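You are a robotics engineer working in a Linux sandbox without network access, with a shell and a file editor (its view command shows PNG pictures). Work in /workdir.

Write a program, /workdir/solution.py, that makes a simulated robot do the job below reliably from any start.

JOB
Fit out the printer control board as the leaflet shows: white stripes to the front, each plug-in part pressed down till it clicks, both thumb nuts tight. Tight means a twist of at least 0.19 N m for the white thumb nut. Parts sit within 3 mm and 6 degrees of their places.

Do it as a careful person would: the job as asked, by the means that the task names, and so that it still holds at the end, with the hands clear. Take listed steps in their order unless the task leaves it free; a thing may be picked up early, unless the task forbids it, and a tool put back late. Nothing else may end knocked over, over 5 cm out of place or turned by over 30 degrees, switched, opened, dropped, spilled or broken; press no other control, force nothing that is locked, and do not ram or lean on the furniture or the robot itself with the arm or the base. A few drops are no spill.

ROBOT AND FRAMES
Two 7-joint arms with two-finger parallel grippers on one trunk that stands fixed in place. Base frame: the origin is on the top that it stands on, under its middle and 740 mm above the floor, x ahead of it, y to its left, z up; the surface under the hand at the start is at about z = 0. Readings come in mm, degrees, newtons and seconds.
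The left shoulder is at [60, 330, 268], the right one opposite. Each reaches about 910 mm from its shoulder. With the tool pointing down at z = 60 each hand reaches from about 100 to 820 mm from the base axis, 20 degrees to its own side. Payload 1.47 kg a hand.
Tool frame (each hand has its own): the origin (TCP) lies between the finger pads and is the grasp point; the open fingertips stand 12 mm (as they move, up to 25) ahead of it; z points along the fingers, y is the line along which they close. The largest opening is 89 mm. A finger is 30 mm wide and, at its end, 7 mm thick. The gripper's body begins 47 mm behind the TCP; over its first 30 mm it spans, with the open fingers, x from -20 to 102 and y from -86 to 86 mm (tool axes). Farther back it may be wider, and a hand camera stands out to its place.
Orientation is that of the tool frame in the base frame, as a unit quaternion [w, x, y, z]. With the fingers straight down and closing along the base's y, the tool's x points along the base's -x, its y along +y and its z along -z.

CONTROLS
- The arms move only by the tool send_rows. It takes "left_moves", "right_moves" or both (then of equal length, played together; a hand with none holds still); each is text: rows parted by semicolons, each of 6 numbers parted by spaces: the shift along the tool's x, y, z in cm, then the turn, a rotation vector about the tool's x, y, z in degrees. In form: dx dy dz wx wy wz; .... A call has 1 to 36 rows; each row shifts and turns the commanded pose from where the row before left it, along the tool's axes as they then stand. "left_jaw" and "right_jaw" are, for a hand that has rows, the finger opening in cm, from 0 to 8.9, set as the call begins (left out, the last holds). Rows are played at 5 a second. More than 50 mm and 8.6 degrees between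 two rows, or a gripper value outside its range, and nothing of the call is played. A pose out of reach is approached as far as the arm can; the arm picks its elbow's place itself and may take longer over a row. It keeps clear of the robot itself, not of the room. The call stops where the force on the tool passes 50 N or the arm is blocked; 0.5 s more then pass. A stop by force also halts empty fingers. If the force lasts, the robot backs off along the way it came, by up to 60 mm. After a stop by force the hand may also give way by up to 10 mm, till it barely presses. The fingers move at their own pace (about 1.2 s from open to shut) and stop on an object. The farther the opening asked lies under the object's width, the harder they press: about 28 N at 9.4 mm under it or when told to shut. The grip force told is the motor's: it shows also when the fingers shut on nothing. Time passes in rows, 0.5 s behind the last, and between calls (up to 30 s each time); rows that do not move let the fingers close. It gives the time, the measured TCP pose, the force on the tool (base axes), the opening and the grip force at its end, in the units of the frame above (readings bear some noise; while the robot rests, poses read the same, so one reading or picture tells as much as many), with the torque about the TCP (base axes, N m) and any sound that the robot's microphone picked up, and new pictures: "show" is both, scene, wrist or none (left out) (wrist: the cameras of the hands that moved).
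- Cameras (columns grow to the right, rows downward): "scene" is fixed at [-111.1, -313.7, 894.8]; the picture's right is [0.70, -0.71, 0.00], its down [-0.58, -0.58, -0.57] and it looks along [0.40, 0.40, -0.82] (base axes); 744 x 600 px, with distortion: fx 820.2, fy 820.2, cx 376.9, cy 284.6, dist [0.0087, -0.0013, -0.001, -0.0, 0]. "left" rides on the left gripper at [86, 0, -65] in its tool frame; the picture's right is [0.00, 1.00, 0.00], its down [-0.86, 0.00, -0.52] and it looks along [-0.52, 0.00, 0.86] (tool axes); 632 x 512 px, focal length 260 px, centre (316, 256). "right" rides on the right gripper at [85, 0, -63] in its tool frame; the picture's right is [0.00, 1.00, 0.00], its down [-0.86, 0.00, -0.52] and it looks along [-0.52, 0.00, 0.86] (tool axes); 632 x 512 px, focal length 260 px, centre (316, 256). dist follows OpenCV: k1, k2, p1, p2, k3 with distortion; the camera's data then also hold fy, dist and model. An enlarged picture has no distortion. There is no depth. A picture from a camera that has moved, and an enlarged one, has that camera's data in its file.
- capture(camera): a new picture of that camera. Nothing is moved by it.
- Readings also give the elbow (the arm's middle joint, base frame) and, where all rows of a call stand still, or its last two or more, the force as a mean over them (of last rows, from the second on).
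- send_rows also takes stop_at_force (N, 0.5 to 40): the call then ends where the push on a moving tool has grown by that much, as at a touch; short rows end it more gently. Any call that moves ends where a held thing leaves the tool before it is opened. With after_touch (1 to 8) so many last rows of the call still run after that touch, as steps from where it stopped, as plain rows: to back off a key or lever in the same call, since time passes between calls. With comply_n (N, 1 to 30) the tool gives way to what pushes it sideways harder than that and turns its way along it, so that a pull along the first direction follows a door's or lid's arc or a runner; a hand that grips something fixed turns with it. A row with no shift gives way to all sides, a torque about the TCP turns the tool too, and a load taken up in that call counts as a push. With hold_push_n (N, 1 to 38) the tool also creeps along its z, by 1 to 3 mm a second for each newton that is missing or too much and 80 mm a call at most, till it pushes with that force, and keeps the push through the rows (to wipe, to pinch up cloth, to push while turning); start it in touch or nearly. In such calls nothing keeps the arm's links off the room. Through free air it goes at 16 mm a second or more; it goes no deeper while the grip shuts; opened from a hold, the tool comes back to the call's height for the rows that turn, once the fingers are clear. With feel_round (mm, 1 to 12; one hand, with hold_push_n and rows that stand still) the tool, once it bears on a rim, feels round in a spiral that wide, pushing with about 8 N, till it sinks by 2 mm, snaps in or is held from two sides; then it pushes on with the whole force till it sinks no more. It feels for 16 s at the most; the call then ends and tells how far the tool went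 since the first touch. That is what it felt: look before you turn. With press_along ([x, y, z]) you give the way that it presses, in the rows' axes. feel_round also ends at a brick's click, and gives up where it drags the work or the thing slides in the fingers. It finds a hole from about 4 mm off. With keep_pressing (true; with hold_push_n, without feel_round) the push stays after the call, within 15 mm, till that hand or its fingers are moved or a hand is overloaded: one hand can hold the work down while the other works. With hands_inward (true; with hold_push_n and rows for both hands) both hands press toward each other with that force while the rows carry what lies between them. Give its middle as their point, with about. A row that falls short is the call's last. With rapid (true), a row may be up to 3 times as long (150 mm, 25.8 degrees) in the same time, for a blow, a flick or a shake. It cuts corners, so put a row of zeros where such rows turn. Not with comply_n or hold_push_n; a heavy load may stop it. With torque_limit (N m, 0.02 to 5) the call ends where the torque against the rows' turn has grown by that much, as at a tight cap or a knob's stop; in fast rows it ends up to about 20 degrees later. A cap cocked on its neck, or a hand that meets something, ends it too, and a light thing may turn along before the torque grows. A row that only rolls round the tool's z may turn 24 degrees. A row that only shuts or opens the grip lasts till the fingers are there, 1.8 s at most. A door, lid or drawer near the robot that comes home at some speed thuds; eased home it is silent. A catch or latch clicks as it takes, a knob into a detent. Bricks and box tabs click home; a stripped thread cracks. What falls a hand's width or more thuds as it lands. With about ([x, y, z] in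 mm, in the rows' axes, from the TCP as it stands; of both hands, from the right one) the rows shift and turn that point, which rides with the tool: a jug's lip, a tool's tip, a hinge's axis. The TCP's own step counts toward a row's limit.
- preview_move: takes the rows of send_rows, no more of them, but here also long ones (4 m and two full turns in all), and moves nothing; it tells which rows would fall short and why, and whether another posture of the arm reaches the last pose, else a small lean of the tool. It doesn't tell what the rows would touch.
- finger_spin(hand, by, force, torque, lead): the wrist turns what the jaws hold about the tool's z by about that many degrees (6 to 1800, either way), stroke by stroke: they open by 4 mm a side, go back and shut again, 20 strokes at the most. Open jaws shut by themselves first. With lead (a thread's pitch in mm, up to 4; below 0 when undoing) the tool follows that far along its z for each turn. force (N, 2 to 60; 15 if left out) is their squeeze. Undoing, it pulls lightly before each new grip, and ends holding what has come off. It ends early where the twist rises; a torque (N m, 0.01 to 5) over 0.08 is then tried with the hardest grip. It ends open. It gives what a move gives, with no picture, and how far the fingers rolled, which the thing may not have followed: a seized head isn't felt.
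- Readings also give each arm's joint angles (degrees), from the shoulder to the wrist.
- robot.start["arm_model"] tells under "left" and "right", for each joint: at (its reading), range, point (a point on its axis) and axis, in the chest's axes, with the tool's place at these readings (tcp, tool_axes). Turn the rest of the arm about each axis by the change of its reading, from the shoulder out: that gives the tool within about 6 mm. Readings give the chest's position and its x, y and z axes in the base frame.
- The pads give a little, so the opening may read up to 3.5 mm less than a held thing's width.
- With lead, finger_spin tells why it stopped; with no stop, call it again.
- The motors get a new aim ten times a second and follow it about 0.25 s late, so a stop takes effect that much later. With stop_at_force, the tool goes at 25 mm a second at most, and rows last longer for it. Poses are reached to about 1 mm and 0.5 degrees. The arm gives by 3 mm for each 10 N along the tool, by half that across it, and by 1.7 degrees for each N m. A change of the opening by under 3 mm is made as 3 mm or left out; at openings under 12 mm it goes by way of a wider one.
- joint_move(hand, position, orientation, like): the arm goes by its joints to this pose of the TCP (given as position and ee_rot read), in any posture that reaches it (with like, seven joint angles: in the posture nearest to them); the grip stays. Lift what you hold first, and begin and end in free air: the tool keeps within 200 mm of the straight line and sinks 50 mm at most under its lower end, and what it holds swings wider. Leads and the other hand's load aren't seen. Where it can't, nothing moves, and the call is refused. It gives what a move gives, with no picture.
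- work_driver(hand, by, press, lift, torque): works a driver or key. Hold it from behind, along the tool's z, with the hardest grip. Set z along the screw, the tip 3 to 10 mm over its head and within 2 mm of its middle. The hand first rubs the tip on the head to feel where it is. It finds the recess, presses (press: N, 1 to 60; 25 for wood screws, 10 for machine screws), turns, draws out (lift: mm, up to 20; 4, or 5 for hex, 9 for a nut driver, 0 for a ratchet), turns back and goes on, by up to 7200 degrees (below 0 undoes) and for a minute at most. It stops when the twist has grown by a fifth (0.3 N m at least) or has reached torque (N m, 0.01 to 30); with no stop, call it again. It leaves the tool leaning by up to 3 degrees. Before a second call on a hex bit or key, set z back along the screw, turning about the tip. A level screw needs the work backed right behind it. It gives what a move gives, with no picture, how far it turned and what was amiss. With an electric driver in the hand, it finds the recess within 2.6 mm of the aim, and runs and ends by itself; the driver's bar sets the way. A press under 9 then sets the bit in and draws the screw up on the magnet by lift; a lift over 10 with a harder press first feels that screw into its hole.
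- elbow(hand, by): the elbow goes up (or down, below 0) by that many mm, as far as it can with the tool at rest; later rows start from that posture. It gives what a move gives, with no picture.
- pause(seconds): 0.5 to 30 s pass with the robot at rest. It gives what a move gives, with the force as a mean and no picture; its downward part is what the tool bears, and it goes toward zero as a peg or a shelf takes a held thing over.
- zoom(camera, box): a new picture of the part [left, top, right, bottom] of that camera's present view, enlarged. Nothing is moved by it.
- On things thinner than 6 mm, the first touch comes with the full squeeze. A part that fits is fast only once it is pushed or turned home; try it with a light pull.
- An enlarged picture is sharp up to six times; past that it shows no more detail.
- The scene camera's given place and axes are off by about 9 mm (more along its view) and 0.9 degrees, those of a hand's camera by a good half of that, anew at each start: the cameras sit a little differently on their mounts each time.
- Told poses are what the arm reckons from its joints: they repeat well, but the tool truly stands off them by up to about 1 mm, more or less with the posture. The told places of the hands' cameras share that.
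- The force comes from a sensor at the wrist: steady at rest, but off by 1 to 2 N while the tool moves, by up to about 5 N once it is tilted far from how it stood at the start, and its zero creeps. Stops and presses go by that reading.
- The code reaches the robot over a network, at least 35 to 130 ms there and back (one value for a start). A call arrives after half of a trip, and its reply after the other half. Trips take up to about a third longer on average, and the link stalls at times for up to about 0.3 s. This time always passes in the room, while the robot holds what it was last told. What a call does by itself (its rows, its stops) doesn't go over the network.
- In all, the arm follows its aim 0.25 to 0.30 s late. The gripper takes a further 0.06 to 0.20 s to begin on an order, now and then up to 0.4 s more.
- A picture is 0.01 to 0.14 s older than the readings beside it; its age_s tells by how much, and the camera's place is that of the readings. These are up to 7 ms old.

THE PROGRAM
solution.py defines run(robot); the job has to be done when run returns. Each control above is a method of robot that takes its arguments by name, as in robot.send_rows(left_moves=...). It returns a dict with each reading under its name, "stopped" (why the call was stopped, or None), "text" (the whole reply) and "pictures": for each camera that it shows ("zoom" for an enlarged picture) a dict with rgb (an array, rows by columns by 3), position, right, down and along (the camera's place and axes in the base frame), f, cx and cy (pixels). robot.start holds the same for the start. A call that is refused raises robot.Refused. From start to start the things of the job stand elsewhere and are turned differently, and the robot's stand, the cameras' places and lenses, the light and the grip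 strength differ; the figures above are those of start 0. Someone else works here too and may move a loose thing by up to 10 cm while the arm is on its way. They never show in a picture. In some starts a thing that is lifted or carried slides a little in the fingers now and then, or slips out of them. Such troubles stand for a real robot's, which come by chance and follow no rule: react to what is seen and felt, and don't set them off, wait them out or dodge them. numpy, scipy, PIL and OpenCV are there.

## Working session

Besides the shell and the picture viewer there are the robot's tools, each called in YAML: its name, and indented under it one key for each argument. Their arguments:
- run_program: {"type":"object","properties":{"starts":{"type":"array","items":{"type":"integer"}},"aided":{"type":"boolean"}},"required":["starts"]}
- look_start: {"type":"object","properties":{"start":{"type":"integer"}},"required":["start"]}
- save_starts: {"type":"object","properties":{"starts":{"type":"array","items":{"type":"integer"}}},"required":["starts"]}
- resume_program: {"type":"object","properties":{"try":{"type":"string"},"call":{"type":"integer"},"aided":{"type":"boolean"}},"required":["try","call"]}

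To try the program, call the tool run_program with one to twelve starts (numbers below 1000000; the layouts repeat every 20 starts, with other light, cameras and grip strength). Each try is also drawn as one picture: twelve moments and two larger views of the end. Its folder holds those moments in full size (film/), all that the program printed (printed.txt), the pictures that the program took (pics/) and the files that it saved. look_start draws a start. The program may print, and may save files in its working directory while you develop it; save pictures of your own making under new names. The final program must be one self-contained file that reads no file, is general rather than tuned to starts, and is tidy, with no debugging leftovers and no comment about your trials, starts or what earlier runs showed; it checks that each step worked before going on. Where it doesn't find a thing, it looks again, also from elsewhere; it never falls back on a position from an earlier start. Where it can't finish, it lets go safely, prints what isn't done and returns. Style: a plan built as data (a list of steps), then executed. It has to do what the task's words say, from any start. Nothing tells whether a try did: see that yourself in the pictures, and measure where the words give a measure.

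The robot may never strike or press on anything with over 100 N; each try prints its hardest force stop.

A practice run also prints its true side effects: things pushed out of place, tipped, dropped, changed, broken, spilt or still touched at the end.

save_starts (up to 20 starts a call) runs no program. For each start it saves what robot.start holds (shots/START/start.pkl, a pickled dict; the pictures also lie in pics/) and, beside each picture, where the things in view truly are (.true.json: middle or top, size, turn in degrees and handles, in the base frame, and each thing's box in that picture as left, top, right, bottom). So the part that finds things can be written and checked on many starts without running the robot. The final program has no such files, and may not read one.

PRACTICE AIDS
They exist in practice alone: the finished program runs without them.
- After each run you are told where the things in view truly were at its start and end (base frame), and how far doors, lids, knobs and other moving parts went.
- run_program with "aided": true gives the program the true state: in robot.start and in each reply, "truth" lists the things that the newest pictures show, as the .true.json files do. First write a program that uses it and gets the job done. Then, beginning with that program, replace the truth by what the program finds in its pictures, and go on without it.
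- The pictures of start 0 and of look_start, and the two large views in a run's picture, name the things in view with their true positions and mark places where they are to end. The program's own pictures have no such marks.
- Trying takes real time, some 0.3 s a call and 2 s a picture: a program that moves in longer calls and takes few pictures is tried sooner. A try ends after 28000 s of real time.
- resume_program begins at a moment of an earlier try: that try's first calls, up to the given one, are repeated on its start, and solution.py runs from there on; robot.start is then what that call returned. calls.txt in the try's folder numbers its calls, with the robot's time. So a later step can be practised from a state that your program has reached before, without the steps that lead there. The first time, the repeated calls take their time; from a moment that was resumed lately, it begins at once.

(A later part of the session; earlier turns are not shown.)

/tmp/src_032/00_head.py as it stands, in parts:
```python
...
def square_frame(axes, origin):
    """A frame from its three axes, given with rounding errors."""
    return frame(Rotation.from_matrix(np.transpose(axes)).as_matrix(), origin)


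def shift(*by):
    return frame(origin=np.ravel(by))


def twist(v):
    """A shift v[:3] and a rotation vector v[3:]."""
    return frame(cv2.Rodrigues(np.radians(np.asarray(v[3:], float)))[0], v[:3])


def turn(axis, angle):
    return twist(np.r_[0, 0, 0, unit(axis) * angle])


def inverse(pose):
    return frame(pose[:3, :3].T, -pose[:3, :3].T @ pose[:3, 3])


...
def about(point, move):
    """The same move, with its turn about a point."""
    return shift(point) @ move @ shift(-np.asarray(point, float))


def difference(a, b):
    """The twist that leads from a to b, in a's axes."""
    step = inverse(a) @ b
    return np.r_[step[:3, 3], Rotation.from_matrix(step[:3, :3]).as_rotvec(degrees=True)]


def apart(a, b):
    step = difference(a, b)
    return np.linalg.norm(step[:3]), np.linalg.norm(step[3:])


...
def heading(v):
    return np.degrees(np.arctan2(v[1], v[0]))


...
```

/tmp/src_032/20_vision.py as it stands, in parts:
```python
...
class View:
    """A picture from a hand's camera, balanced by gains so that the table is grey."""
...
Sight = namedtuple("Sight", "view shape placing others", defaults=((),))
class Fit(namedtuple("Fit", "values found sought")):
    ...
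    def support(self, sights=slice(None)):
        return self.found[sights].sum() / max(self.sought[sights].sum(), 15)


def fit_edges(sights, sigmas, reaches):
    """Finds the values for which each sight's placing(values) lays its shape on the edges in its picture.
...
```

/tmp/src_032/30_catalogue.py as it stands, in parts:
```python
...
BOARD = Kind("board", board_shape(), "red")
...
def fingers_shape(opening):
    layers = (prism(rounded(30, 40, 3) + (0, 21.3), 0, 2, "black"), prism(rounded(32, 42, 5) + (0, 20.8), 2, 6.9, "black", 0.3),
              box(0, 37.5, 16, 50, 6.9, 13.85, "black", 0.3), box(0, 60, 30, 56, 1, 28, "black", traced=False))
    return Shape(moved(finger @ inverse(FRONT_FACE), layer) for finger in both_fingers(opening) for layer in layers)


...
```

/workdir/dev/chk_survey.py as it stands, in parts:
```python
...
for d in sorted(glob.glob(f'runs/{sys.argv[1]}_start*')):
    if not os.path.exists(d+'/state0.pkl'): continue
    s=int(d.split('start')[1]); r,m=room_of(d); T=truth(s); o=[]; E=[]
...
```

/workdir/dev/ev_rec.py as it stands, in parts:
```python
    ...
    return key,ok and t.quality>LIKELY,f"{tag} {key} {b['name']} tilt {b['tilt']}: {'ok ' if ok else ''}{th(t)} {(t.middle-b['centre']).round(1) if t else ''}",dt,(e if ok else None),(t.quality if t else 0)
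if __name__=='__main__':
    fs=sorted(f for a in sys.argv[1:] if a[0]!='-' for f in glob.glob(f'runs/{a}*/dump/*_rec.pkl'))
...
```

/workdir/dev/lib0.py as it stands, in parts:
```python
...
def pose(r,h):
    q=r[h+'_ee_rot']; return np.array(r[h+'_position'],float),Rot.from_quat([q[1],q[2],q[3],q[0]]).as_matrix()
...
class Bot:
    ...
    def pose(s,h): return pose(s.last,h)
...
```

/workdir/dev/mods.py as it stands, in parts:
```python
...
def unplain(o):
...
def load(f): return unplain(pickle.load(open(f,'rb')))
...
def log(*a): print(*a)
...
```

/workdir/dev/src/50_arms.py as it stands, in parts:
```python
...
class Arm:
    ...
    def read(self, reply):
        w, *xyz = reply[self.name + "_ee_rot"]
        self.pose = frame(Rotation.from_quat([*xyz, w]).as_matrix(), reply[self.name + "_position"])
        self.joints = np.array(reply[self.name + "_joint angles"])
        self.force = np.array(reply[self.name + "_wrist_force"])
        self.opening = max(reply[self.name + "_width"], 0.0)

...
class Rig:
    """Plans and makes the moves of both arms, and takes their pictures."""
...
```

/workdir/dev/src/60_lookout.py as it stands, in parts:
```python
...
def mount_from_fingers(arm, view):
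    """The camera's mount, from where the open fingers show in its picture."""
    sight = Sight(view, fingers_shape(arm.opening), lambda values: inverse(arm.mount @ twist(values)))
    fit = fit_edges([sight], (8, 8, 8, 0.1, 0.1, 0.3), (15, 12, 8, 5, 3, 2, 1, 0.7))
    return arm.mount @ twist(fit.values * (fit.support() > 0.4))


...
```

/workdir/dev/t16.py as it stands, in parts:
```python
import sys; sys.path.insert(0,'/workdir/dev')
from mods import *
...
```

```bash
cd /workdir && grep -h "calib" -A6 runs/040_start20/log.txt | head -12; grep " rec " runs/040_start20/log.txt | head -3; ls runs/040_start20/pics | head -40; head -40 runs/040_start20/calls.txt | cut -c1-110; for d in runs/0{23,27,29,32,40}_start*; do echo -n "$d "; grep -m1 " rec .*board" $d/log.txt | sed 's/.*-> //' | tr '\n' ' '; grep calib -A6 $d/log.txt | grep -o "0\.[0-9]\{5,\}" | head -1; done; cat dev/mods.py
```

```text
[37 40s] calib [[-0.38 -0.8   0.28 -0.48  0.13 -0.18]
 [-0.5  -0.3   0.01 -0.19  0.15 -0.26]
 [-5.58 -2.3  -2.17 -0.03  0.13  0.17]
 [-0.02  0.03 -0.05  0.11 -0.44 -0.12]
 [ 0.01 -0.   -0.16  0.06 -0.08 -0.13]] [-0.    0.06 -0.02  0.19 -0.34  0.05 -0.42  0.27  0.    0.07  0.07  0.09  0.07 -0.04  0.09  0.1  -0.02 -0.02] 0.6007947424728718
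[41 45s]   rec 002 1 [473. -44.] -> fan bridge [ 481.4 -114.1    7.4] up[-0.  0.  1.] q0.67
[42 45s]   rec 003 1 [371. -85.] -> thumb nut [370.5 -81.7   7.4] up[-0.  0.  1.] q0.88
[10 7s]   rec 001 1 [353.  71.] -> board [354.5  73.6  33.1] up[ 0.01 -0.01  1.  ] q0.63
[41 45s]   rec 002 1 [473. -44.] -> fan bridge [ 481.4 -114.1    7.4] up[-0.  0.  1.] q0.67
[42 45s]   rec 003 1 [371. -85.] -> thumb nut [370.5 -81.7   7.4] up[-0.  0.  1.] q0.88
000_left.json
000_left.png
000_right.json
000_right.png
000_scene.json
000_scene.png
002_left.json
002_left.png
004_right.json
004_right.png
005_left.json
005_left.png
006_right.json
006_right.png
010_left.json
010_left.png
011_zoom.json
011_zoom.png
016_zoom.json
016_zoom.png
017_left.json
017_left.png
024_zoom.json
024_zoom.png
025_left.json
025_left.png
027_zoom.json
027_zoom.png
028_left.json
028_left.png
032_zoom.json
032_zoom.png
033_right.json
033_right.png
035_zoom.json
035_zoom.png
036_right.json
036_right.png
042_zoom.json
042_zoom.png
1 1.2 s send_rows
2 1.3 s capture
3 2.1 s send_rows
4 2.2 s capture
5 2.3 s capture
6 2.6 s capture
7 5.2 s joint_move
8 7.3 s joint_move
9 7.3 s capture
10 7.6 s zoom
11 10.2 s joint_move
12 12.2 s joint_move
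13 14.2 s joint_move
14 14.3 s zoom
15 14.4 s capture
16 16.4 s joint_move
17 18.3 s joint_move
18 20.2 s joint_move
19 22.1 s joint_move
20 22.2 s zoom
21 22.3 s capture
22 24.1 s joint_move
23 24.2 s zoom
24 24.3 s capture
25 26.8 s joint_move
26 28.8 s joint_move
27 28.9 s zoom
28 29.0 s capture
29 30.9 s joint_move
30 30.9 s zoom
31 31.0 s capture
32 33.1 s joint_move
33 35.8 s joint_move
34 37.8 s joint_move
35 39.7 s joint_move
36 39.8 s zoom
37 39.9 s capture
38 43.7 s joint_move
39 45.2 s joint_move
40 45.3 s capture
runs/023_start0 board [354.8  80.3  31.4] up[-0.  0.  1.] q0.87 0.8847160227797445
runs/023_start1 board [359.7  82.3  31.4] up[-0.  0.  1.] q0.75 0.8848103209952388
runs/023_start2 board [306.7 -72.4  31.4] up[ 0. -0.  1.] q0.63 0.8568563936449175
runs/023_start3 board [350.6 -20.4  31.4] up[-0. -0.  1.] q0.79 0.8512571947894577
runs/027_start4 board [307.2  79.4  31.4] up[-0.  0.  1.] q0.66 0.8715553479682392
runs/027_start5 board [355.9 -19.8  31.4] up[ 0. -0.  1.] q0.76 0.8727329580988118
runs/027_start6 board [350.5 -22.9  33.6] up[ 0.01 -0.02  1.  ] q0.75 0.5613221657194137
runs/027_start7 board [355.2  83.2  31.4] up[-0. -0.  1.] q0.66 0.8689463097632678
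runs/027_start8 board [306.3  35.6  33.4] up[-0.02 -0.01  1.  ] q0.54 0.8072158563022608
runs/029_start10 board [356.9  30.5  31.4] up[ 0. -0.  1.] q0.73 0.9163731046102006
runs/029_start11 board [306.6  30.3  31.4] up[-0. -0.  1.] q0.78 0.8867719950433705
runs/029_start12 board [305.9  26.8  31.4] up[0. 0. 1.] q0.75 0.8579344312759736
runs/029_start13 board [306.4 -17.5  31.4] up[-0.  0.  1.] q0.70 0.8528866934238962
runs/029_start9 board [352.9 -21.   31.4] up[ 0. -0.  1.] q0.78 0.8623531207080727
runs/032_start14 board [352.9  78.9  31.4] up[ 0. -0.  1.] q0.67 0.8302611367127496
runs/032_start15 board [255.6 -16.2  31.4] up[ 0. -0.  1.] q0.61 0.883379672536299
runs/032_start16 board [351.6  28.4  32.4] up[ 0.   -0.02  1.  ] q0.69 0.8514541387024609
runs/032_start17 board [354.7 -68.7  31.4] up[-0. -0.  1.] q0.79 0.8723728297289065
runs/032_start18 board [354.4  77.3  31.4] up[ 0. -0.  1.] q0.85 0.8972602739726028
runs/032_start19 board [352.4 -18.7  31.4] up[-0. -0.  1.] q0.80 0.8539170506912442
runs/040_start15 board [255.3 -15.8  31.4] up[ 0. -0.  1.] q0.62 0.8766933497536946
runs/040_start16 board [351.3  28.4  32.5] up[-0.   -0.02  1.  ] q0.69 0.8465324384787472
runs/040_start17 board [355.6 -69.2  31.4] up[-0. -0.  1.] q0.80 0.8762383782959915
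runs/040_start20 board [354.5  73.6  33.1] up[ 0.01 -0.01  1.  ] q0.63 0.6007947424728718
runs/040_start21 board [355.2  78.6  31.4] up[ 0. -0.  1.] q0.66 0.8878504672897196
runs/040_start22 board [310.3 -66.6  31.4] up[-0.  0.  1.] q0.53 0.8919085855466338
import glob,os
_d=os.path.dirname(os.path.abspath(__file__))
for _f in sorted(glob.glob(_d+'/src/*.py')): exec(compile(open(_f).read(),_f,'exec'))
import pickle,time,json,sys
np.set_printoptions(precision=2,suppress=True,linewidth=200)
def draw(view,shape,placing,others=(),reach=.6,k=1,gamma=.7,im=None):
    if im is None:
        im=np.clip((view.rgb*view.gains/255.)**gamma*255,0,255).astype('u1'); im=cv2.resize(im,None,fx=k,fy=k,interpolation=cv2.INTER_CUBIC)
    o=outline_of(view,shape,placing,others)
    if len(o.points)>5:
        f,c=seek_edges(view,o,reach); e=np.abs(((f-o.pixels)*o.normals).sum(1))*o.scale
        for p,cc,ee,s in zip(o.pixels,c,e,o.scale):
            cv2.circle(im,tuple((((p+.5)*k-.5)*16).astype(int)),16,(0,255,255) if cc>0 and ee<.12+s else (255,255,0) if cc>0 else (255,0,255),-1,cv2.LINE_AA,4)
    return im
def sheet(ims,cols,name='view/a.png',sc=1):
    if sc!=1: ims=[cv2.resize(i,None,fx=sc,fy=sc,interpolation=cv2.INTER_AREA) for i in ims]
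    h=max(i.shape[0] for i in ims); w=max(i.shape[1] for i in ims); M=np.zeros((h*((len(ims)+cols-1)//cols),w*cols,3),'u1')
    for n,i in enumerate(ims): M[n//cols*h:n//cols*h+i.shape[0],n%cols*w:n%cols*w+i.shape[1]]=i
    cv2.imwrite(name,M[...,::-1])
def fit_dims(make,dims,free,sights,sigmas,reaches,values=None,dsig=1.0):
    """sights: (view, placing(values), others). Also fits the named dims."""
    sigmas=np.asarray(sigmas,float); n=len(sigmas); values=np.zeros(n) if values is None else values.copy(); dims=dict(dims); d0=np.array([dims[k] for k in free])
    for reach in reaches:
        shape=make(**dims); alt=[make(**{**dims,k:dims[k]+.01}) for k in free]; E=[];J=[];W=[];G=[]
        for view,placing,others in sights:
            T=placing(values); o=outline_of(view,shape,T,others)
            if len(o.points)<6: continue
            f,c=seek_edges(view,o,reach)
            er=lambda T,pts:((view.pixels(carry(T,pts))-f)*o.normals).sum(1)*o.scale
            e=er(T,o.points); cols=[]
            for s in np.eye(n)*.01:
                T2=placing(values+s); cols.append(er(T2,o.points)-e if np.abs(T2-T).max()>0 else 0*e)
            cols+=[er(T,a.edge_points(o.edges,o.shares,o.outward))-e for a in alt]
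            E.append(e);J.append(np.array(cols).T/.01);W.append(c*min(1,200/len(c)));G.append(o.scale)
        E,J,W,G=map(np.concatenate,(E,J,W,G)); sg=np.r_[sigmas,np.full(len(free),dsig)]; cur=np.r_[values,np.array([dims[k] for k in free])-d0]; step=0*cur
        for cut in (1.5,1.2,1,.8,.6,.6,.6):
            w=np.clip(1-((E+J@step)/np.maximum(cut*reach,1.2*G))**2,0,1)**2*W/(.06+.3*G+.1*reach)**2
            N=J.T@(J*w[:,None])+np.diag(sg**-2.); step=-np.linalg.solve(N,J.T@(w*E)+cur/sg**2)
        values+=step[:n]
        for k,s in zip(free,step[n:]): dims[k]+=s
    r=E+J@step; sd=np.sqrt(np.diag(np.linalg.inv(N)))[n:]
    print('support',np.mean((np.abs(r)<.12+G)&(W>0)).round(2),'med',np.median(np.abs(r[W>0])).round(3))
    print(', '.join(f'{k}={dims[k]:.2f}'+(f'(±{s:.2f})' if s>.06 else '') for k,s in zip(free,sd)))
    return dims,values
KN={k.name:k for k in (*KINDS,BOARD)}
def unplain(o):
    if isinstance(o,tuple):
        if o[0]=='View':
            v=View(dict(rgb=cv2.imdecode(o[1],1),f=o[2],cx=o[3][0]+.5,cy=o[3][1]+.5),o[4],inverse(o[4])@o[5],o[6] if len(o)>6 else 1.25); return v
        if o[0]=='Kind': return KN[o[1]]
        if o[0]=='Thing': return Thing(KN[o[1]],o[2],o[3],fixed=o[4])
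        if o[0]=='ShapeOf': return KN[o[1]].shape
        if o[0]=='Shape':
            sol=[Solid(*s) for s in o[1]]
            if len(o)<3: sol=[s._replace(paint=s.paint+(s.paint>=7)) for s in sol]
            return Shape(sol)
    if isinstance(o,list): return [unplain(x) for x in o]
    if isinstance(o,dict): return {k:unplain(v) for k,v in o.items()}
    return o
def load(f): return unplain(pickle.load(open(f,'rb')))
def truth(s):
    T={}
    for c in ('scene','left','right'):
        for t in json.load(open(f'/workdir/shots/{s%20}/pics/000_{c}.true.json'))['things']: T[(t['name'],tuple(t['centre']))]=t
    return list(T.values())
def th(t): return 'None' if t is None else f'{t.kind.name} {t.middle.round(1)} up{t.pose[2,:3]} q{t.quality:.2f}'
def unpack(u): return (np.unpackbits(u).reshape(-1,220,48)>0)[-125:].copy()
def room_of(d,i=0):
    u,things,m,*_=pickle.load(open(d+f'/state{i}.pkl','rb')); r=Room(); r.unseen=unpack(u); r.things=unplain(things); return r,m
def room_map(r,k=3):
    r.distance_to_unknown(np.zeros((1,3))); H=(r.blocked*(np.arange(r.COUNTS[2])+1)).max(2)*6
    im=cv2.applyColorMap((H*255//300).astype('u1'),cv2.COLORMAP_TURBO)[...,::-1].copy(); im[H==0]=200
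    im=cv2.resize(im,None,fx=k,fy=k,interpolation=cv2.INTER_NEAREST)
    for t in r.things:
        p=((carry(t.pose,t.kind.shape.corners)-r.CORNER)/6+.5)[:,1::-1]*k; cv2.polylines(im,[cv2.convexHull(p.astype('i4'))],True,PAINTS[t.kind.colours.split()[0]],1)
    return im[::-1,::-1]
def log(*a): print(*a)
def dump(*a): return ''
def fitter_of(d,i=0):
    class R: pass
    R.start=pickle.load(open(d+'/start.pkl','rb')); f=Fitter(R); rig=f.rig
    u,things,m,g,l,aims,joints=pickle.load(open(d+f'/state{i}.pkl','rb'))
    rig.room.unseen=unpack(u); rig.room.things[:]=unplain(things); f.lookout.board=rig.room.things[0]
    for i,a in enumerate(rig.arms): a.mount=m[i]; a.load=unplain(l[i]); a.aim=a.pose=aims[i]; a.joints=joints[i]
    return f
def why(rig,t,grips,top=6):
    r=rig.room; n=0; print(th(t))
    rows=[]
    for g in grips:
        tool=t.pose@g.tool; lean=angle_between(tool[:3,2],-Z)
        if lean<42: rows.append((max(finger_room(r,tool,g.width,gap,[t]) for gap in (6,3)),lean,g,tool))
    for f,lean,g,tool in sorted(rows,key=lambda x:-x[0])[:top]:
        print(' ',round(lean),carry(g.tool,(0,0,25.4)),'contact',round(g.contact),'fingers',round(f,1),'hand',[float(r.clearance(placed_balls((tool@shift(0,0,-h))[None],hand_balls(g.width+12))).min().round()) for h in (0,60)],
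          [[round(float(a.cost),1) for a in rig.approaches(arm,[[tool@shift(0,0,-60),tool]],0,g.width+12,rig.other(arm).column)] for arm in rig.arms])
```

```bash
cd /workdir && cat dev/src/30_catalogue.py
```

```text
# ---------------------------------------------------------------- the kit and the fingers

PCB_TOP, SOCKET_TOP, POST_TOP, BRIDGE_TOP, STUD_TOP = 12.4, 20.7, 45.7, 50.5, 62.7
DRIVER_SOCKETS = {name: (28 * (i - 2), 20) for i, name in enumerate(("X", "Y", "Z", "E0", "E1"))}
FUSE_SOCKETS = {"10 A": (-63, -27), "15 A": (-34, -27)}
TERMINAL_SOCKETS = {"POWER": (-3, -27), "BED": (24, -27)}
RADIO_SOCKET = (60, -27)
STUDS = {"left stud": (-90, 20), "right stud": (90, 20)}
FRONT_FACE = frame(np.c_[X, Z, -Y])


def pin_socket(x, y, width, depth, rows_apart, slot, stripe, stripe_y):
    slots = [box(x + side * rows_apart / 2, y, 1.7, slot, SOCKET_TOP, SOCKET_TOP + 0.02, "shade") for side in (-1, 1)]
    return [box(x, y, width, depth, PCB_TOP, SOCKET_TOP, "black", 0.3), *slots,
            box(x, y + stripe_y, stripe, 2.67, PCB_TOP, PCB_TOP + 0.02, "white")]


def board_shape():
    solids = [box(0, 0, 203.4, 111.5, 0, 10.4, "slate", 1), box(0, 0, 160, 100, 10.4, PCB_TOP, "pcb")]
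    for x, y in DRIVER_SOCKETS.values():
        solids += pin_socket(x, y, 17.9, 23.4, 12.7, 19.2, 14.2, -14.3)
    solids += pin_socket(*RADIO_SOCKET, 25.55, 28.4, 20.32, 24.3, 24.2, -18.3)
    for x, y in FUSE_SOCKETS.values():
        solids += [box(x, y, 21.5, 8, PCB_TOP, SOCKET_TOP, "black", 0.3),
                   box(x, y, 15.25, 1.72, SOCKET_TOP, SOCKET_TOP + 0.02, "shade")]
    for (x, y), width in zip(TERMINAL_SOCKETS.values(), (25.5, 15.4)):
        solids.append(box(x, y, width, 12.45, PCB_TOP, SOCKET_TOP + 0.1, "green", 0.3))
    for x, y in STUDS.values():
        solids += [disc(x, y, 15.9, 10.4, POST_TOP, "slate", 0.5), disc(x, y, 6, POST_TOP, STUD_TOP, "pale", 0.5, sides=12),
                   box(np.sign(x) * 111, 0, 20, 22, 0, 5, "slate", traced=False)]
    solids += [box(x, -6.5, 6.93, 6.93, PCB_TOP, PCB_TOP + 1.7, "black") for x in (-66.5, -41.5, -16.5, 8.5)]
    solids += [disc(x, 44, 5.6, PCB_TOP, PCB_TOP + 6, "pale", traced=False, sides=8) for x in (-42, -14, 14, 42)]
    return Shape(solids)


def headers(rows_apart, pins):
    solids = []
    for x in (-rows_apart / 2, rows_apart / 2):
        solids.append(box(x, 0, 2.56, 2.54 * pins, 6, 8.5, "black", 0.26))
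        solids += [box(x, 2.54 * (i - (pins - 1) / 2), 0.87, 0.87, 0, 6, "gold") for i in range(pins)]
    return solids


def driver_shape(paint):
    return Shape(headers(12.7, 8) + [box(0, 0, 15.3, 20.2, 8.5, 10.1, paint, 0.2),
                                     box(0, 2.23, 10.3, 13.3, 10.1, 22.4, paint),
                                     box(0, -8.17, 14.5, 3.3, 10.1, 10.13, "white")])


def radio_shape():
    return Shape(headers(20.32, 10) + [box(0, 0, 22.8, 25.3, 8.5, 10.1, "navy", 0.2),
                                       box(0, 2.5, 15.9, 17.9, 10.1, 14.2, "navy", traced=False),
                                       box(0, 2.5, 15.7, 17.7, 14.2, 14.3, "pale"),
                                       box(0, -10.7, 22.2, 3.4, 10.1, 10.13, "white")])


def fuse_shape(paint):
    return Shape([box(0, 0, 19, 5.2, 6.4, 18.95, paint, 0.65)] + [box(x, 0, 5, 0.9, 0, 6.4, "pale") for x in (-4.7, 4.7)])


def terminal_shape(width):
    poles = round(width / 5.5)
    solids = [box(0, 0, width, 12.45, 8.2, 23.1, "green", 0.6), wedge(0, 0, width - 1.7, width - 6.2, 7.7, 0, 8.2, "green", 0.6)]
    for x in 5.08 * (np.arange(poles) - (poles - 1) / 2):
        solids += [disc(x, 0, 3.6, 23.1, 23.3, "pale", traced=False, sides=8), box(x, -6.23, 3.4, 0.02, 11.8, 17, "black")]
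    return Shape(solids)


def bridge_shape():
    fans = [prism(rounded(39.8, 39.8, 2.7) + (x, 0), 4.8, 14.8, "black", 0.3) for x in (-24, 24)]
    holes = [disc(x, 0, 7.35, 4.8, 4.82, "table", sides=12) for x in (-90, 90)]
    return Shape([prism(rounded(202, 44, 9.7), 0, 4.8, "orange", 0.3)] + fans + holes)


def nut_shape():
    lobe = [(11.6, -3.2), (13.8, -0.57), (13.8, 0.57), (11.6, 3.2)]
    solids = [disc(0, 0, 17.8, 0, 4.8, "pale", sides=12), disc(0, 0, 10.45, 14.55, 14.8, "brass", sides=16),
              disc(0, 0, 6.7, 14.8, 14.82, "black", traced=False, sides=12),
              disc(0, 0, 6.7, -0.02, 0, "black", traced=False, sides=12)]
    for z0, z1, paint in ((4.8, 14.5, "pale"), (14.5, 14.55, "white")):
        solids.append(disc(0, 0, 24, z0, z1, paint, traced=False, sides=12))
        solids += [moved(turn(Z, angle), prism(lobe, z0, z1, paint)) for angle in range(15, 360, 30)]
    return Shape(solids)


def holder_shape():
    return Shape([box(0, 0, 148, 40, 0, 10.45, "pale"), box(0, 0, 148, 40, 10.45, 10.5, "white")])


@dataclass(eq=False)
class Kind:
    """A kind of thing. Heights are on its own z.

    colours: those by which it is spotted.
    period: the turn after which it is the same. twins: turns after which it only looks much the same.
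    head: the places (x, z) for the fingertips of the hand that fits it, best first.
    waist: the height up to which the hand that picks it up may cover it, so that its head stays free.
    depth: how far it goes into or onto its seat.
    """
    name: str
    shape: Shape
    colours: str
    period: int = 360
    head: tuple = ()
    waist: float = 0.0
    depth: float = 0.0
    twins: tuple = ()


BOARD = Kind("board", board_shape(), "red")
GREEN_DRIVER = Kind("green driver", driver_shape("green"), "green", 360, ((0, 13),), 10.5, 6, (180,))
PURPLE_DRIVER = Kind("purple driver", driver_shape("purple"), "purple", 360, ((0, 13),), 10.5, 6, (180,))
RED_FUSE = Kind("red fuse", fuse_shape("red"), "red", 180, ((0, 13),), 10.5, 6.4)
BLUE_FUSE = Kind("blue fuse", fuse_shape("blue"), "blue", 180, ((0, 13),), 10.5, 6.4)
WIDE_BLOCK = Kind("wide terminal block", terminal_shape(22), "green", 360, ((0, 15.5),), 13, 8.2, (180,))
NARROW_BLOCK = Kind("narrow terminal block", terminal_shape(11.9), "green", 360, ((3.5, 15.5),), 13, 8.2, (90, 180, 270))
RADIO = Kind("radio module", radio_shape(), "blue white", 360, ((0, 7.2), (0, 11)), 8.5, 6, (180,))
BRIDGE = Kind("fan bridge", bridge_shape(), "orange", 180, ((0, 6.5), (0, 9.5), (-22, 6.5), (22, 6.5)), 0, STUD_TOP - POST_TOP)
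NUT = Kind("thumb nut", nut_shape(), "white", 30, ((0, 6.5), (0, 9)), 4, 5.2)
HOLDER = Kind("plug holder", holder_shape(), "white", 180)
KINDS = (GREEN_DRIVER, PURPLE_DRIVER, RED_FUSE, BLUE_FUSE, WIDE_BLOCK, NARROW_BLOCK, RADIO, BRIDGE, NUT, HOLDER)

FINGER_HALF_WIDTH, WIDEST = 15.5, 88.0


def tip_reach(opening):
    """How far the fingertips stand ahead of the TCP."""
    return np.sqrt(55 ** 2 - (min(opening, WIDEST) / 2 - 9) ** 2) - 29.6


def both_fingers(opening):
    """Each finger's frame in the tool's: its origin at the tip, on the pad, and y outward."""
    return [turn(Z, side) @ shift(0, opening / 2, tip_reach(opening)) for side in (0, 180)]


@functools.lru_cache(64)
def fingers_shape(opening):
    layers = (prism(rounded(30, 40, 3) + (0, 21.3), 0, 2, "black"), prism(rounded(32, 42, 5) + (0, 20.8), 2, 6.9, "black", 0.3),
              box(0, 37.5, 16, 50, 6.9, 13.85, "black", 0.3), box(0, 60, 30, 56, 1, 28, "black", traced=False))
    return Shape(moved(finger @ inverse(FRONT_FACE), layer) for finger in both_fingers(opening) for layer in layers)


def finger_balls(opening):
    """Small balls (x, y, z, radius) that trace the skin of both fingers."""
    skin = [*itertools.product(np.linspace(-14.5, 14.5, 7), (1, 6), (-1, -5, -10, -17, -26)),
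            *itertools.product((-7, 0, 7), (10, 13), (-9, -14, -20, -27))]
    points = np.concatenate([carry(finger, skin) for finger in both_fingers(opening)])
    return np.c_[points, np.ones(len(points))]


def hand_balls(opening):
    """Balls that cover the hand behind its fingers."""
    half, tip = opening / 2, tip_reach(opening)
    sides = [(0, half + 10, tip - 42, 17), (0, half + 29, tip - 62, 16), (0, half / 2 + 35, -68, 20),
             (0, 28, -65, 28), (0, 22, -100, 36)]
    middle = [(0, 0, -65, 28), (0, 0, -135, 48), (0, 0, -175, 45), (-46, 0, -97, 26), (92, 0, -75, 26),
              (66, 0, -103, 20), (0, 0, -215, 50), (0, 0, -260, 55)]
    return np.r_[sides, np.multiply(sides, (1, -1, 1, 1)), middle]
```

```bash
cd /workdir && cat runs/040_start20/pics/016_zoom.json; echo; ls runs/040_start20/pics | wc -l; python3 - <<'E'
import json
for c in ('scene',):
    for t in json.load(open('/workdir/shots/0/pics/000_scene.true.json'))['things']: print(t['name'],t['centre'],t.get('turn'), t.get('size'))
E
cat dev/ed.py dev/tr.sh dev/res.sh dev/lg.sh
```

```text
{"position": [394.6, 230.6, 457.0], "right": [0.9665, -0.2569, -0.0071], "down": [-0.239, -0.9088, 0.3421], "along": [-0.0943, -0.3289, -0.9396], "f": 1111.2, "cx": 324.5, "cy": 294.4, "age_s": 0.04}
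526
orange fan bridge [482.0, -112.0, 8.0] None [202.0, 44.0, 15.0]
green motor driver [220.0, 358.0, 7.0] None [15.0, 20.0, 22.0]
green motor driver [475.0, 210.0, 7.0] None [15.0, 20.0, 22.0]
green motor driver [197.0, 116.0, 7.0] None [15.0, 20.0, 22.0]
purple motor driver [229.0, 268.0, 7.0] None [15.0, 20.0, 22.0]
purple motor driver [331.0, 261.0, 7.0] None [15.0, 20.0, 22.0]
blue radio module [461.0, 280.0, 7.0] None [23.0, 25.0, 14.0]
red fuse [232.0, -41.0, 3.0] None [19.0, 5.0, 19.0]
blue fuse [180.0, -181.0, 3.0] None [19.0, 5.0, 19.0]
wide terminal block [350.0, -211.0, 6.0] None [22.0, 12.0, 23.0]
narrow terminal block [289.0, 41.0, 6.0] None [12.0, 12.0, 23.0]
white thumb nut [474.0, 41.0, 8.0] None [27.0, 27.0, 15.0]
white thumb nut [372.0, -80.0, 8.0] None [27.0, 27.0, 15.0]
white plug holder [290.0, -120.0, 5.0] None [148.0, 40.0, 10.0]
clogged drive shaft [305.0, -330.0, 39.0] None [18.0, 18.0, 69.0]
orange shaft holder [305.0, -330.0, 8.0] None [48.0, 48.0, 15.0]
def sub(p,a,b):
    p='/workdir/dev/src/'+p; s=open(p).read(); assert s.count(a)==1,(p,s.count(a),a); open(p,'w').write(s.replace(a,b))
def span(p,a,b,new):
    p='/workdir/dev/src/'+p; s=open(p).read(); i=s.index(a); j=s.index(b,i) if b else len(s); open(p,'w').write(s[:i]+new+s[j:])
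#!/bin/bash
# tr.sh NNN : troubles etc. for all starts of a run
for d in runs/$1*; do echo "## $d $(grep ===== $d/log.txt | tail -1)"; awk '/=====/{s=$4} /TROUBLE|REFUSED|CRASH|slid|put down|felt|POSTURE_|thud|crack|force on the tool passed|blocked/{print "s" s, $0}' $d/log.txt | sed 's/np.float64//g; s/  */ /g; s/\[ /[/g; s/ \]/]/g; s/reply send_rows None | //' | cut -c1-${2:-150}; done
#!/bin/bash
# res.sh NNN_startS STEP [only-list]  -> builds a resuming solution, prints the call number
c=$(grep -m1 "===== $2 " runs/$1/log.txt | sed 's/^\[\([0-9]*\) .*/\1/')
echo "def run(robot): _resume(robot,'$1',$2,$c,${3:-None})" > dev/x_test.py
python3 dev/build.py dev/x_debug.py dev/x_test.py; echo "try $1 call $c"
#!/bin/bash
# lg.sh [run-dir] [from-pattern] [width]
d=${1:-$(ls -d runs/* | tail -1)}; [ -d "$d" ] || d=$(ls -d runs/$1* | head -1); echo $d
sed -n "/${2:-.}/,\$p" $d/log.txt | sed 's/np.float64//g; s/  */ /g; s/\[ /[/g; s/ \]/]/g; s/reply send_rows None | //' | cut -c1-${3:-190}
```

```bash
cd /workdir && cat > dev/t17.py <<'E'
"""offline calibration from saved pics"""
exec(open('/workdir/dev/mods.py').read().replace("os.path.dirname(os.path.abspath(__file__))","'/workdir/dev'"))
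import re
def pic(f):
    j=json.load(open(f+'.json')); j['rgb']=cv2.imread(f+'.png')[...,::-1].copy(); return j
def setup(d):
    class R: pass
    R.start=pickle.load(open(d+'/start.pkl','rb')); rig=Rig(R); told=[a.mount.copy() for a in rig.arms]
    L=open(d+'/log.txt').read(); last=int(re.search(r'\[(\d+) \S+\] calib',L).group(1)); first=int(re.search(r'\[(\d+) \S+\]   rec 001',L).group(1))
    fs=sorted(f[:-4] for f in glob.glob(d+'/pics/*.png')); num=lambda f:int(os.path.basename(f)[:3])
    def view(arm,f,g=None):
        p=pic(f); cam=square_frame([p[a] for a in ('right','down','along')],p['position']); tool=cam@inverse(told[rig.arms.index(arm)])
        return View(p,tool,arm.mount,arm.gains)
    st=pickle.load(open(d+'/state0.pkl','rb'))
    for a,g in zip(rig.arms,st[3]):
        f=[f for f in fs if num(f)>0 and f.endswith(a.name)][0]; a.gains=np.ones(3); a.mount=mount_from_fingers(a,view(a,f)); a.gains=g
    shots=[]
    for f,g in zip(fs,fs[1:]):
        if f.endswith('zoom') and num(g)==num(f)+1 and not g.endswith('zoom') and first+1<num(f)<=last+1:
            a=rig.arms[g.endswith('right')]; shots.append((a,view(a,f),view(a,g)))
    b=load(glob.glob(d+'/dump/001_rec.pkl')[0])[1]
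    return rig,shots,b.pose,unplain(st[1])[0].pose
def calib(rig,shots,pose,reaches=(6,4,2.5,1.5,1,.7)):
    arms=rig.arms; sights,sigmas=[],[3,3,3,.6,.6,.6]*2+[10,10,1,.1,.1,3]+[.15,.15,.3,2,2,2]*2
    def add(arm,view,whole,first):
        own=6*arms.index(arm)
        sights.append(Sight(whole,fingers_shape(arm.opening),lambda v:inverse(arm.mount@twist(v[own:][:6]))@about(Z*5,twist(v[18+own:][:6]))))
        sights.append(Sight(view,BOARD.shape,lambda v:inverse(shift(v[first:][:3])@view.pose@twist(v[own:][:6]))@pose@twist(v[12:18])))
        sigmas.extend([.3]*3)
    for s in shots: add(*s,len(sigmas))
    fit=fit_edges(sights,sigmas,reaches); return fit,pose@twist(fit.values[12:18])
flat=lambda p:shift(p[:3,3]*(1,1,0))@turn(Z,heading(p[:3,0]))
if __name__=='__main__':
  for d in sys.argv[1:]:
    rig,shots,p0,pf=setup('runs/'+d); t=time.time()
    fit,p=calib(rig,shots,flat(p0)); print(d,len(shots),'flat',round(fit.support(),2),round(fit.support(slice(1,None,2)),2),difference(np.eye(4),p),fit.values[12:18],'was',difference(p,pf),round(time.time()-t,1))
    out=[]
    for off in ((8,0,0),(-8,0,0),(0,8,0),(0,-8,0),(6,6,3),(-6,6,-3)):
        f2,p2=calib(rig,shots,flat(p)@shift(*off[:2],0)@turn(Z,off[2])); out.append((round(f2.support(),2),round(apart(p,p2)[0],1)))
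    print('    ',[(float(a),float(b)) for a,b in out])
E
python3 dev/t17.py 040_start20 027_start6 027_start8 040_start16 040_start22 040_start15
```

```text
040_start20 5 flat 0.81 0.8 [353.61  79.39  -0.98  -0.09   0.04 -90.07] [-6.17 -0.72 -0.98 -0.09 -0.03 -0.08] was [ 0.62 -1.6   0.52 -0.34 -0.62  0.24] 0.6
     [(0.68, 1.7), (0.6, 1.8), (0.35, 6.0), (0.74, 1.3), (0.43, 3.1), (0.48, 7.3)]
027_start6 5 flat 0.48 0.44 [351.42 -20.64  -0.89  -0.06  -0.   -89.68] [-2.54  1.6  -0.89 -0.04 -0.04 -0.12] was [-0.64  3.25  0.67 -1.1  -0.45 -0.11] 0.5
     [(0.24, 11.1), (0.38, 6.0), (0.66, 4.7), (0.73, 3.6), (0.82, 3.6), (0.66, 4.7)]
027_start8 5 flat 0.65 0.62 [305.31  32.49  -0.06   0.03   0.03 -89.9 ] [ 3.55 -0.76 -0.06  0.    0.04 -0.22] was [ 1.18 -0.29 -0.19 -0.41  0.49 -0.46] 0.5
     [(0.65, 3.0), (0.42, 6.1), (0.63, 2.1), (0.38, 4.5), (0.74, 2.9), (0.43, 5.9)]
040_start16 5 flat 0.61 0.58 [353.94  31.37  -0.6    0.02   0.02 -89.58] [-2.95  3.19 -0.6  -0.    0.03 -0.01] was [ 1.52  0.93  0.42 -0.78  0.   -0.19] 0.6
     [(0.72, 2.3), (0.47, 2.0), (0.72, 2.2), (0.39, 4.5), (0.89, 1.6), (0.64, 3.3)]
040_start22 5 flat 0.84 0.83 [305.7  -70.78  -0.26  -0.09  -0.11 -90.35] [ 4.22 -4.58 -0.26  0.01 -0.13 -0.25] was [-0.63 -0.32  0.26 -0.02  0.1   0.29] 0.6
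     [(0.41, 12.5), (0.41, 12.8), (0.84, 0.0), (0.51, 3.0), (0.83, 0.0), (0.68, 2.3)]
040_start15 5 flat 0.84 0.83 [253.23 -19.58  -0.42  -0.01   0.05 -90.33] [ 3.83 -2.09 -0.42 -0.04  0.02 -0.2 ] was [0.21 0.9  0.   0.01 0.01 0.22] 0.6
     [(0.72, 2.6), (0.64, 1.7), (0.61, 1.7), (0.9, 1.5), (0.83, 1.5), (0.58, 1.3)]
```

```bash
cd /workdir && cat > dev/t18.py <<'E'
exec(open('/workdir/dev/t17.py').read().split("if __name__")[0])
S={'a':(8,8,6,6,4,4,2.5,2.5,1.5,1.5,1,1,.7),'b':(12,9,7,6,5,4,3,3,2.5,2,2,1.5,1,.7),'c':(12,12,8,8,6,6,6,4,4,4,3,3,3,2,2,2,1.5,1,.7)}
for d in sys.argv[1:]:
    rig,shots,p0,pf=setup('runs/'+d)
    for k,r in S.items():
        out=[]
        for off in ((0,0,0),(8,0,0),(-8,0,0),(0,8,0),(0,-8,0),(6,6,3),(-6,6,-3)):
            f2,p2=calib(rig,shots,flat(pf if any(off) else p0)@shift(*off[:2],0)@turn(Z,off[2]),r); out.append((f2.support(),p2))
        b=max(out,key=lambda o:o[0])[1]
        print(d,k,' '.join(f'{a:.2f}/{apart(b,p)[0]:.1f}' for a,p in out),difference(np.eye(4),b),'was',difference(b,pf))
E
python3 dev/t18.py 040_start20 027_start6 027_start8 040_start16 040_start22 040_start15
```

```text
040_start20 a 0.83/0.7 0.82/1.3 0.89/0.0 0.83/0.7 0.83/0.7 0.83/0.7 0.89/0.0 [353.95  80.65  -0.78  -0.05   0.06 -89.92] was [ 1.87 -1.94  0.32 -0.36 -0.66  0.09]
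040_start20 b 0.89/0.0 0.89/0.0 0.89/0.0 0.89/0.0 0.89/0.0 0.89/0.0 0.89/0.0 [353.95  80.65  -0.78  -0.05   0.06 -89.92] was [ 1.88 -1.94  0.32 -0.36 -0.66  0.09]
040_start20 c 0.89/0.0 0.89/0.0 0.89/0.0 0.89/0.0 0.89/0.0 0.89/0.0 0.89/0.0 [353.95  80.65  -0.78  -0.04   0.06 -89.92] was [ 1.88 -1.94  0.32 -0.36 -0.66  0.09]
027_start6 a 0.82/0.0 0.37/12.7 0.82/0.0 0.82/0.0 0.82/0.0 0.82/0.0 0.82/0.0 [355.05 -20.63  -0.59  -0.04  -0.04 -90.01] was [-0.64 -0.39  0.36 -1.13 -0.44  0.22]
027_start6 b 0.82/0.0 0.82/0.0 0.82/0.0 0.82/0.0 0.82/0.0 0.82/0.0 0.82/0.0 [355.05 -20.62  -0.58  -0.04  -0.04 -90.  ] was [-0.63 -0.38  0.36 -1.13 -0.44  0.22]
027_start6 c 0.82/0.0 0.82/0.0 0.82/0.0 0.82/0.0 0.82/0.0 0.82/0.0 0.82/0.0 [355.05 -20.62  -0.58  -0.04  -0.04 -90.  ] was [-0.63 -0.38  0.35 -1.13 -0.44  0.22]
027_start8 a 0.89/0.0 0.67/1.8 0.63/0.3 0.89/0.0 0.89/0.0 0.66/1.5 0.89/0.0 [304.95  30.69  -0.57   0.03   0.02 -90.05] was [-0.61  0.08  0.31 -0.41  0.5  -0.3 ]
027_start8 b 0.89/0.0 0.75/0.2 0.89/0.0 0.89/0.0 0.89/0.0 0.89/0.0 0.89/0.0 [304.94  30.69  -0.57   0.03   0.02 -90.1 ] was [-0.61  0.08  0.31 -0.41  0.49 -0.26]
027_start8 c 0.89/0.0 0.72/0.5 0.89/0.0 0.89/0.0 0.89/0.0 0.89/0.0 0.89/0.0 [304.94  30.69  -0.57   0.03   0.02 -90.1 ] was [-0.61  0.08  0.31 -0.41  0.49 -0.26]
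040_start16 a 0.89/0.0 0.41/12.7 0.89/0.0 0.89/0.0 0.89/0.0 0.89/0.0 0.88/0.0 [355.48  30.86  -0.34   0.01   0.01 -89.75] was [ 1.   -0.61  0.17 -0.79  0.02 -0.03]
040_start16 b 0.88/0.0 0.73/1.8 0.88/0.0 0.88/0.0 0.88/0.0 0.89/0.0 0.88/0.0 [355.48  30.86  -0.34   0.01   0.01 -89.75] was [ 1.   -0.61  0.17 -0.79  0.02 -0.03]
040_start16 c 0.88/0.0 0.88/0.0 0.88/0.0 0.88/0.0 0.88/0.0 0.89/0.0 0.88/0.0 [355.48  30.86  -0.34   0.01   0.01 -89.75] was [ 1.   -0.61  0.17 -0.79  0.02 -0.03]
040_start22 a 0.91/0.0 0.91/0.0 0.41/12.7 0.91/0.0 0.91/0.0 0.91/0.0 0.91/0.0 [305.25 -70.64  -0.28  -0.09  -0.08 -90.32] was [-0.49  0.13  0.27 -0.    0.08  0.27]
040_start22 b 0.91/0.0 0.91/0.0 0.91/0.0 0.91/0.0 0.91/0.0 0.91/0.0 0.91/0.0 [305.25 -70.63  -0.28  -0.09  -0.08 -90.36] was [-0.48  0.13  0.27 -0.    0.08  0.3 ]
040_start22 c 0.91/0.0 0.91/0.0 0.91/0.0 0.91/0.0 0.91/0.0 0.91/0.0 0.91/0.0 [305.25 -70.64  -0.28  -0.09  -0.08 -90.32] was [-0.49  0.13  0.28 -0.    0.08  0.27]
040_start15 a 0.90/0.0 0.71/0.2 0.66/2.3 0.90/0.0 0.90/0.0 0.90/0.0 0.63/0.2 [252.82 -20.97  -0.57  -0.07   0.   -90.47] was [-1.18  1.29  0.16  0.02  0.08  0.36]
040_start15 b 0.90/0.0 0.90/0.0 0.90/0.0 0.90/0.0 0.90/0.0 0.90/0.0 0.90/0.0 [252.82 -20.97  -0.56  -0.07   0.   -90.51] was [-1.18  1.29  0.15  0.02  0.08  0.4 ]
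040_start15 c 0.90/0.0 0.90/0.0 0.90/0.0 0.90/0.0 0.90/0.0 0.90/0.0 0.90/0.0 [252.82 -20.97  -0.56  -0.07   0.   -90.51] was [-1.18  1.29  0.15  0.02  0.08  0.4 ]
```

```bash
cd /workdir && sed -i "s/^S=.*/S={k:np.geomspace(k,.7,22) for k in (8,12,18)}/" dev/t18.py && sed -i "s/for off in ((0,0,0),(8,0,0),(-8,0,0),(0,8,0),(0,-8,0),(6,6,3),(-6,6,-3))/for off in ((0,0,0),(8,0,0),(-8,0,0),(12,3,2),(0,-12,0),(-9,9,-3))/; s/,difference(np.eye(4),b),'was',difference(b,pf))/)/" dev/t18.py && (python3 dev/t18.py 027_start6 027_start8 040_start16 032_start14 > /tmp/a.txt & python3 dev/t18.py 040_start22 040_start15 023_start2 029_start13 > /tmp/b.txt; wait; cat /tmp/a.txt /tmp/b.txt)
```

```text
027_start6 8 0.82/0.0 0.37/12.7 0.41/13.7 0.36/12.3 0.82/0.0 0.42/2.2
027_start6 12 0.82/0.0 0.82/0.0 0.82/0.0 0.36/12.3 0.82/0.0 0.82/0.0
027_start6 18 0.82/0.0 0.82/0.0 0.82/0.0 0.82/0.0 0.82/0.0 0.82/0.0
027_start8 8 0.89/0.0 0.89/0.0 0.62/0.2 0.44/6.9 0.22/18.1 0.56/1.7
027_start8 12 0.89/0.0 0.89/0.0 0.89/0.0 0.89/0.0 0.89/0.0 0.89/0.0
027_start8 18 0.89/0.0 0.89/0.0 0.89/0.0 0.89/0.0 0.89/0.0 0.89/0.0
040_start16 8 0.88/0.0 0.41/12.7 0.88/0.0 0.40/13.9 0.33/10.5 0.63/0.3
040_start16 12 0.88/0.0 0.88/0.0 0.88/0.0 0.40/13.9 0.88/0.0 0.88/0.0
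040_start16 18 0.88/0.0 0.88/0.0 0.88/0.0 0.88/0.0 0.88/0.0 0.88/0.0
032_start14 8 0.86/0.0 0.40/12.7 0.86/0.0 0.40/12.7 0.31/10.3 0.86/0.0
032_start14 12 0.86/0.0 0.86/0.0 0.86/0.0 0.40/13.9 0.86/0.0 0.86/0.0
032_start14 18 0.86/0.0 0.86/0.0 0.86/0.0 0.86/0.0 0.86/0.0 0.86/0.0
040_start22 8 0.91/0.0 0.91/0.0 0.41/12.7 0.42/12.7 0.51/2.5 0.36/14.5
040_start22 12 0.91/0.0 0.91/0.0 0.91/0.0 0.42/12.7 0.91/0.0 0.91/0.0
040_start22 18 0.91/0.0 0.91/0.0 0.91/0.0 0.91/0.0 0.91/0.0 0.91/0.0
040_start15 8 0.90/0.0 0.90/0.0 0.83/0.2 0.42/7.3 0.36/7.3 0.63/0.2
040_start15 12 0.90/0.0 0.90/0.0 0.90/0.0 0.90/0.0 0.90/0.0 0.66/2.4
040_start15 18 0.90/0.0 0.90/0.0 0.90/0.0 0.90/0.0 0.90/0.0 0.90/0.0
023_start2 8 0.88/0.0 0.71/1.5 0.88/0.0 0.40/12.7 0.31/10.4 0.64/0.2
023_start2 12 0.88/0.0 0.88/0.0 0.88/0.0 0.38/14.1 0.88/0.0 0.88/0.0
023_start2 18 0.88/0.0 0.88/0.0 0.88/0.0 0.88/0.0 0.88/0.0 0.88/0.0
029_start13 8 0.88/0.0 0.82/0.5 0.88/0.0 0.40/12.7 0.31/10.4 0.39/12.9
029_start13 12 0.88/0.0 0.88/0.0 0.88/0.0 0.39/14.0 0.88/0.0 0.88/0.0
029_start13 18 0.88/0.0 0.88/0.0 0.88/0.0 0.88/0.0 0.88/0.0 0.88/0.0
```

```bash
cd /workdir && grep -n "TROUBLE" runs/040_start20/log.txt | cut -c1-110 | head -20; n=$(grep -n "does not lie" runs/040_start20/log.txt | sed -n 2p | cut -d: -f1); sed -n "$((n-14)),$((n+22))p" runs/040_start20/log.txt | sed 's/  */ /g' | cut -c1-150
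```

```text
58:[112 123s] TROUBLE the fingers did not get a proper hold of the green driver
59:[118 130s] TROUBLE the green driver does not lie where and as it did
85:[173 214s] TROUBLE the green driver does not show in its place
88:[179 232s] TROUBLE the green driver does not lie where and as it did
96:[196 264s] TROUBLE the green driver does not lie where and as it did
103:[213 302s] TROUBLE the green driver does not lie where and as it did
111:[230 350s] TROUBLE the green driver does not lie where and as it did
118:[250 398s] TROUBLE the green driver does not lie where and as it did
142:[291 491s] TROUBLE the green driver has slid in the fingers
151:[317 535s] TROUBLE the green driver did not click
189:[398 662s] TROUBLE the green driver has slid in the fingers
238:[514 842s] TROUBLE the green driver does not show in its place
241:[521 851s] TROUBLE the green driver does not lie where and as it did
249:[536 895s] TROUBLE the green driver does not lie where and as it did
257:[552 955s] TROUBLE the green driver does not lie where and as it did
264:[567 1005s] TROUBLE the green driver does not lie where and as it did
271:[583 1054s] TROUBLE the green driver does not lie where and as it did
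278:[601 1119s] TROUBLE the green driver does not lie where and as it did
287:[622 1174s] TROUBLE the green driver does not lie where and as it did
293:[642 1228s] TROUBLE the green driver does not lie where and as it did
[159 189s] above [ 0.34 -0.13 8.34 0.09 0.13 -0.17]
[160 191s] in? [ 0.62 0.78 6.15 -0.07 0.13 -0.09] [-2. 1.7 7.2]
[162 192s] load 057 [-0.3 0. 0.15 -0. 1.31 0. ] [ 0. -0.02 -0.12] [-0.07 1.27 0.88] 0.79
[163 193s] above [ 0.02 0.07 8.59 0.09 -0.02 0.07]
[164 194s] in? [ 0.76 0.63 6.49 0.01 -0.1 0.07] [-1.9 0.2 7.3]
[165 206s] reply send_rows stopped in row 2 (left hand): it sank and bears again, or is held from two sides; the commanded pose is now the measured on
[165 206s] felt [ 0.02 3.64 0.95 2.2 0.14 -0.42] [0.4 0.3 2.8]
[169 210s] reply send_rows None | heard: snap
[169 210s] pressed [-3.3 3.7 18.4]
[170 210s] left at [ 0.3 3.86 -0.66 2.36 0.14 -0.59] [2. 0.4 5.6]
[173 214s] in place 058 [-1.46 -0.46 -0.07 -0.13 4.57 -0.22] [(0.25, 404), (0.18, 317)]
[173 214s] TROUBLE the green driver does not show in its place
[178 232s] rec 059 1 [372. 136.] -> green driver [375.2 135.6 27.2] up[-0.01 0. 1. ] q0.75
[179 232s] rec 060 1 [377. 148.] -> green driver [374.9 137.7 22.8] up[ 0.14 -0.04 0.99] q0.57
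[179 232s] TROUBLE the green driver does not lie where and as it did
[185 245s] rec 061 3 [477. 206.] -> green driver [475.5 205.9 7.3] up[ 0.98 0. -0.2 ] q0.54
[185 245s] rec 062 1 [477. 206.] -> green driver [472.5 208.8 7.3] up[ 0.98 0. -0.2 ] q0.83
[186 245s] rec 063 3 [287. 41.] -> narrow terminal block [287.8 39.5 6. ] up[ 1. -0. 0.] q0.75
[187 245s] rec 064 1 [557. 180.] -> plug holder [610.1 141.6 6.5] up[0.01 0.03 1. ] q0.15
[188 245s] rec 065 1 [379. 137.] -> green driver [372.4 134.7 32.6] up[-0.02 0.02 1. ] q0.81
[195 264s] rec 066 2 [372. 135.] -> green driver [374. 135.8 25.5] up[-0.01 -0.01 1. ] q0.72
[196 264s] rec 067 1 [376. 125.] -> green driver [374.1 135.8 25.6] up[-0. -0. 1.] q0.85
[196 264s] TROUBLE the green driver does not lie where and as it did
[202 282s] rec 068 2 [472. 209.] -> green driver [472.3 209.1 7.3] up[ 0.98 0. -0.2 ] q0.83
[203 282s] rec 069 3 [288. 40.] -> narrow terminal block [288.3 38.9 6. ] up[ 1. 0. -0.] q0.75
[204 282s] rec 070 1 [542. 163.] -> plug holder [602.1 146.9 6.3] up[-0.01 0.03 1. ] q0.13
[205 282s] rec 071 1 [378. 137.] -> green driver [372.8 134.2 32.2] up[-0.02 0.02 1. ] q0.81
[212 302s] rec 072 2 [373. 134.] -> green driver [375. 134.5 24.6] up[ 0.01 -0.01 1. ] q0.68
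[213 302s] rec 073 1 [378. 146.] -> wide terminal block [379.6 152.6 11. ] up[-1. -0. -0.] q0.33
[213 302s] TROUBLE the green driver does not lie where and as it did
[220 318s] rec 074 3 [472. 209.] -> green driver [472.7 209.3 7.3] up[ 0.98 0. -0.2 ] q0.83
[221 318s] rec 075 3 [288. 39.] -> narrow terminal block [287.2 40. 6. ] up[ 1. -0. 0.] q0.92
[222 318s] rec 076 1 [558. 181.] -> plug holder [555.2 130.1 5.9] up[-0. -0.03 1. ] q0.16
[223 318s] rec 077 1 [378. 138.] -> green driver [372.7 135.8 28.1] up[-0.02 0.01 1. ] q0.76
[229 350s] rec 078 2 [373. 136.] -> green driver [373.8 136.2 23.8] up[-0. -0.02 1. ] q0.60
[229 350s] rec 079 1 [373. 136.] -> green driver [375.6 136.1 26.3] up[-0. 0.02 1. ] q0.73
[230 350s] rec 080 1 [367. 137.] -> green driver [375.6 136. 26.3] up[-0. 0.02 1. ] q0.72
```

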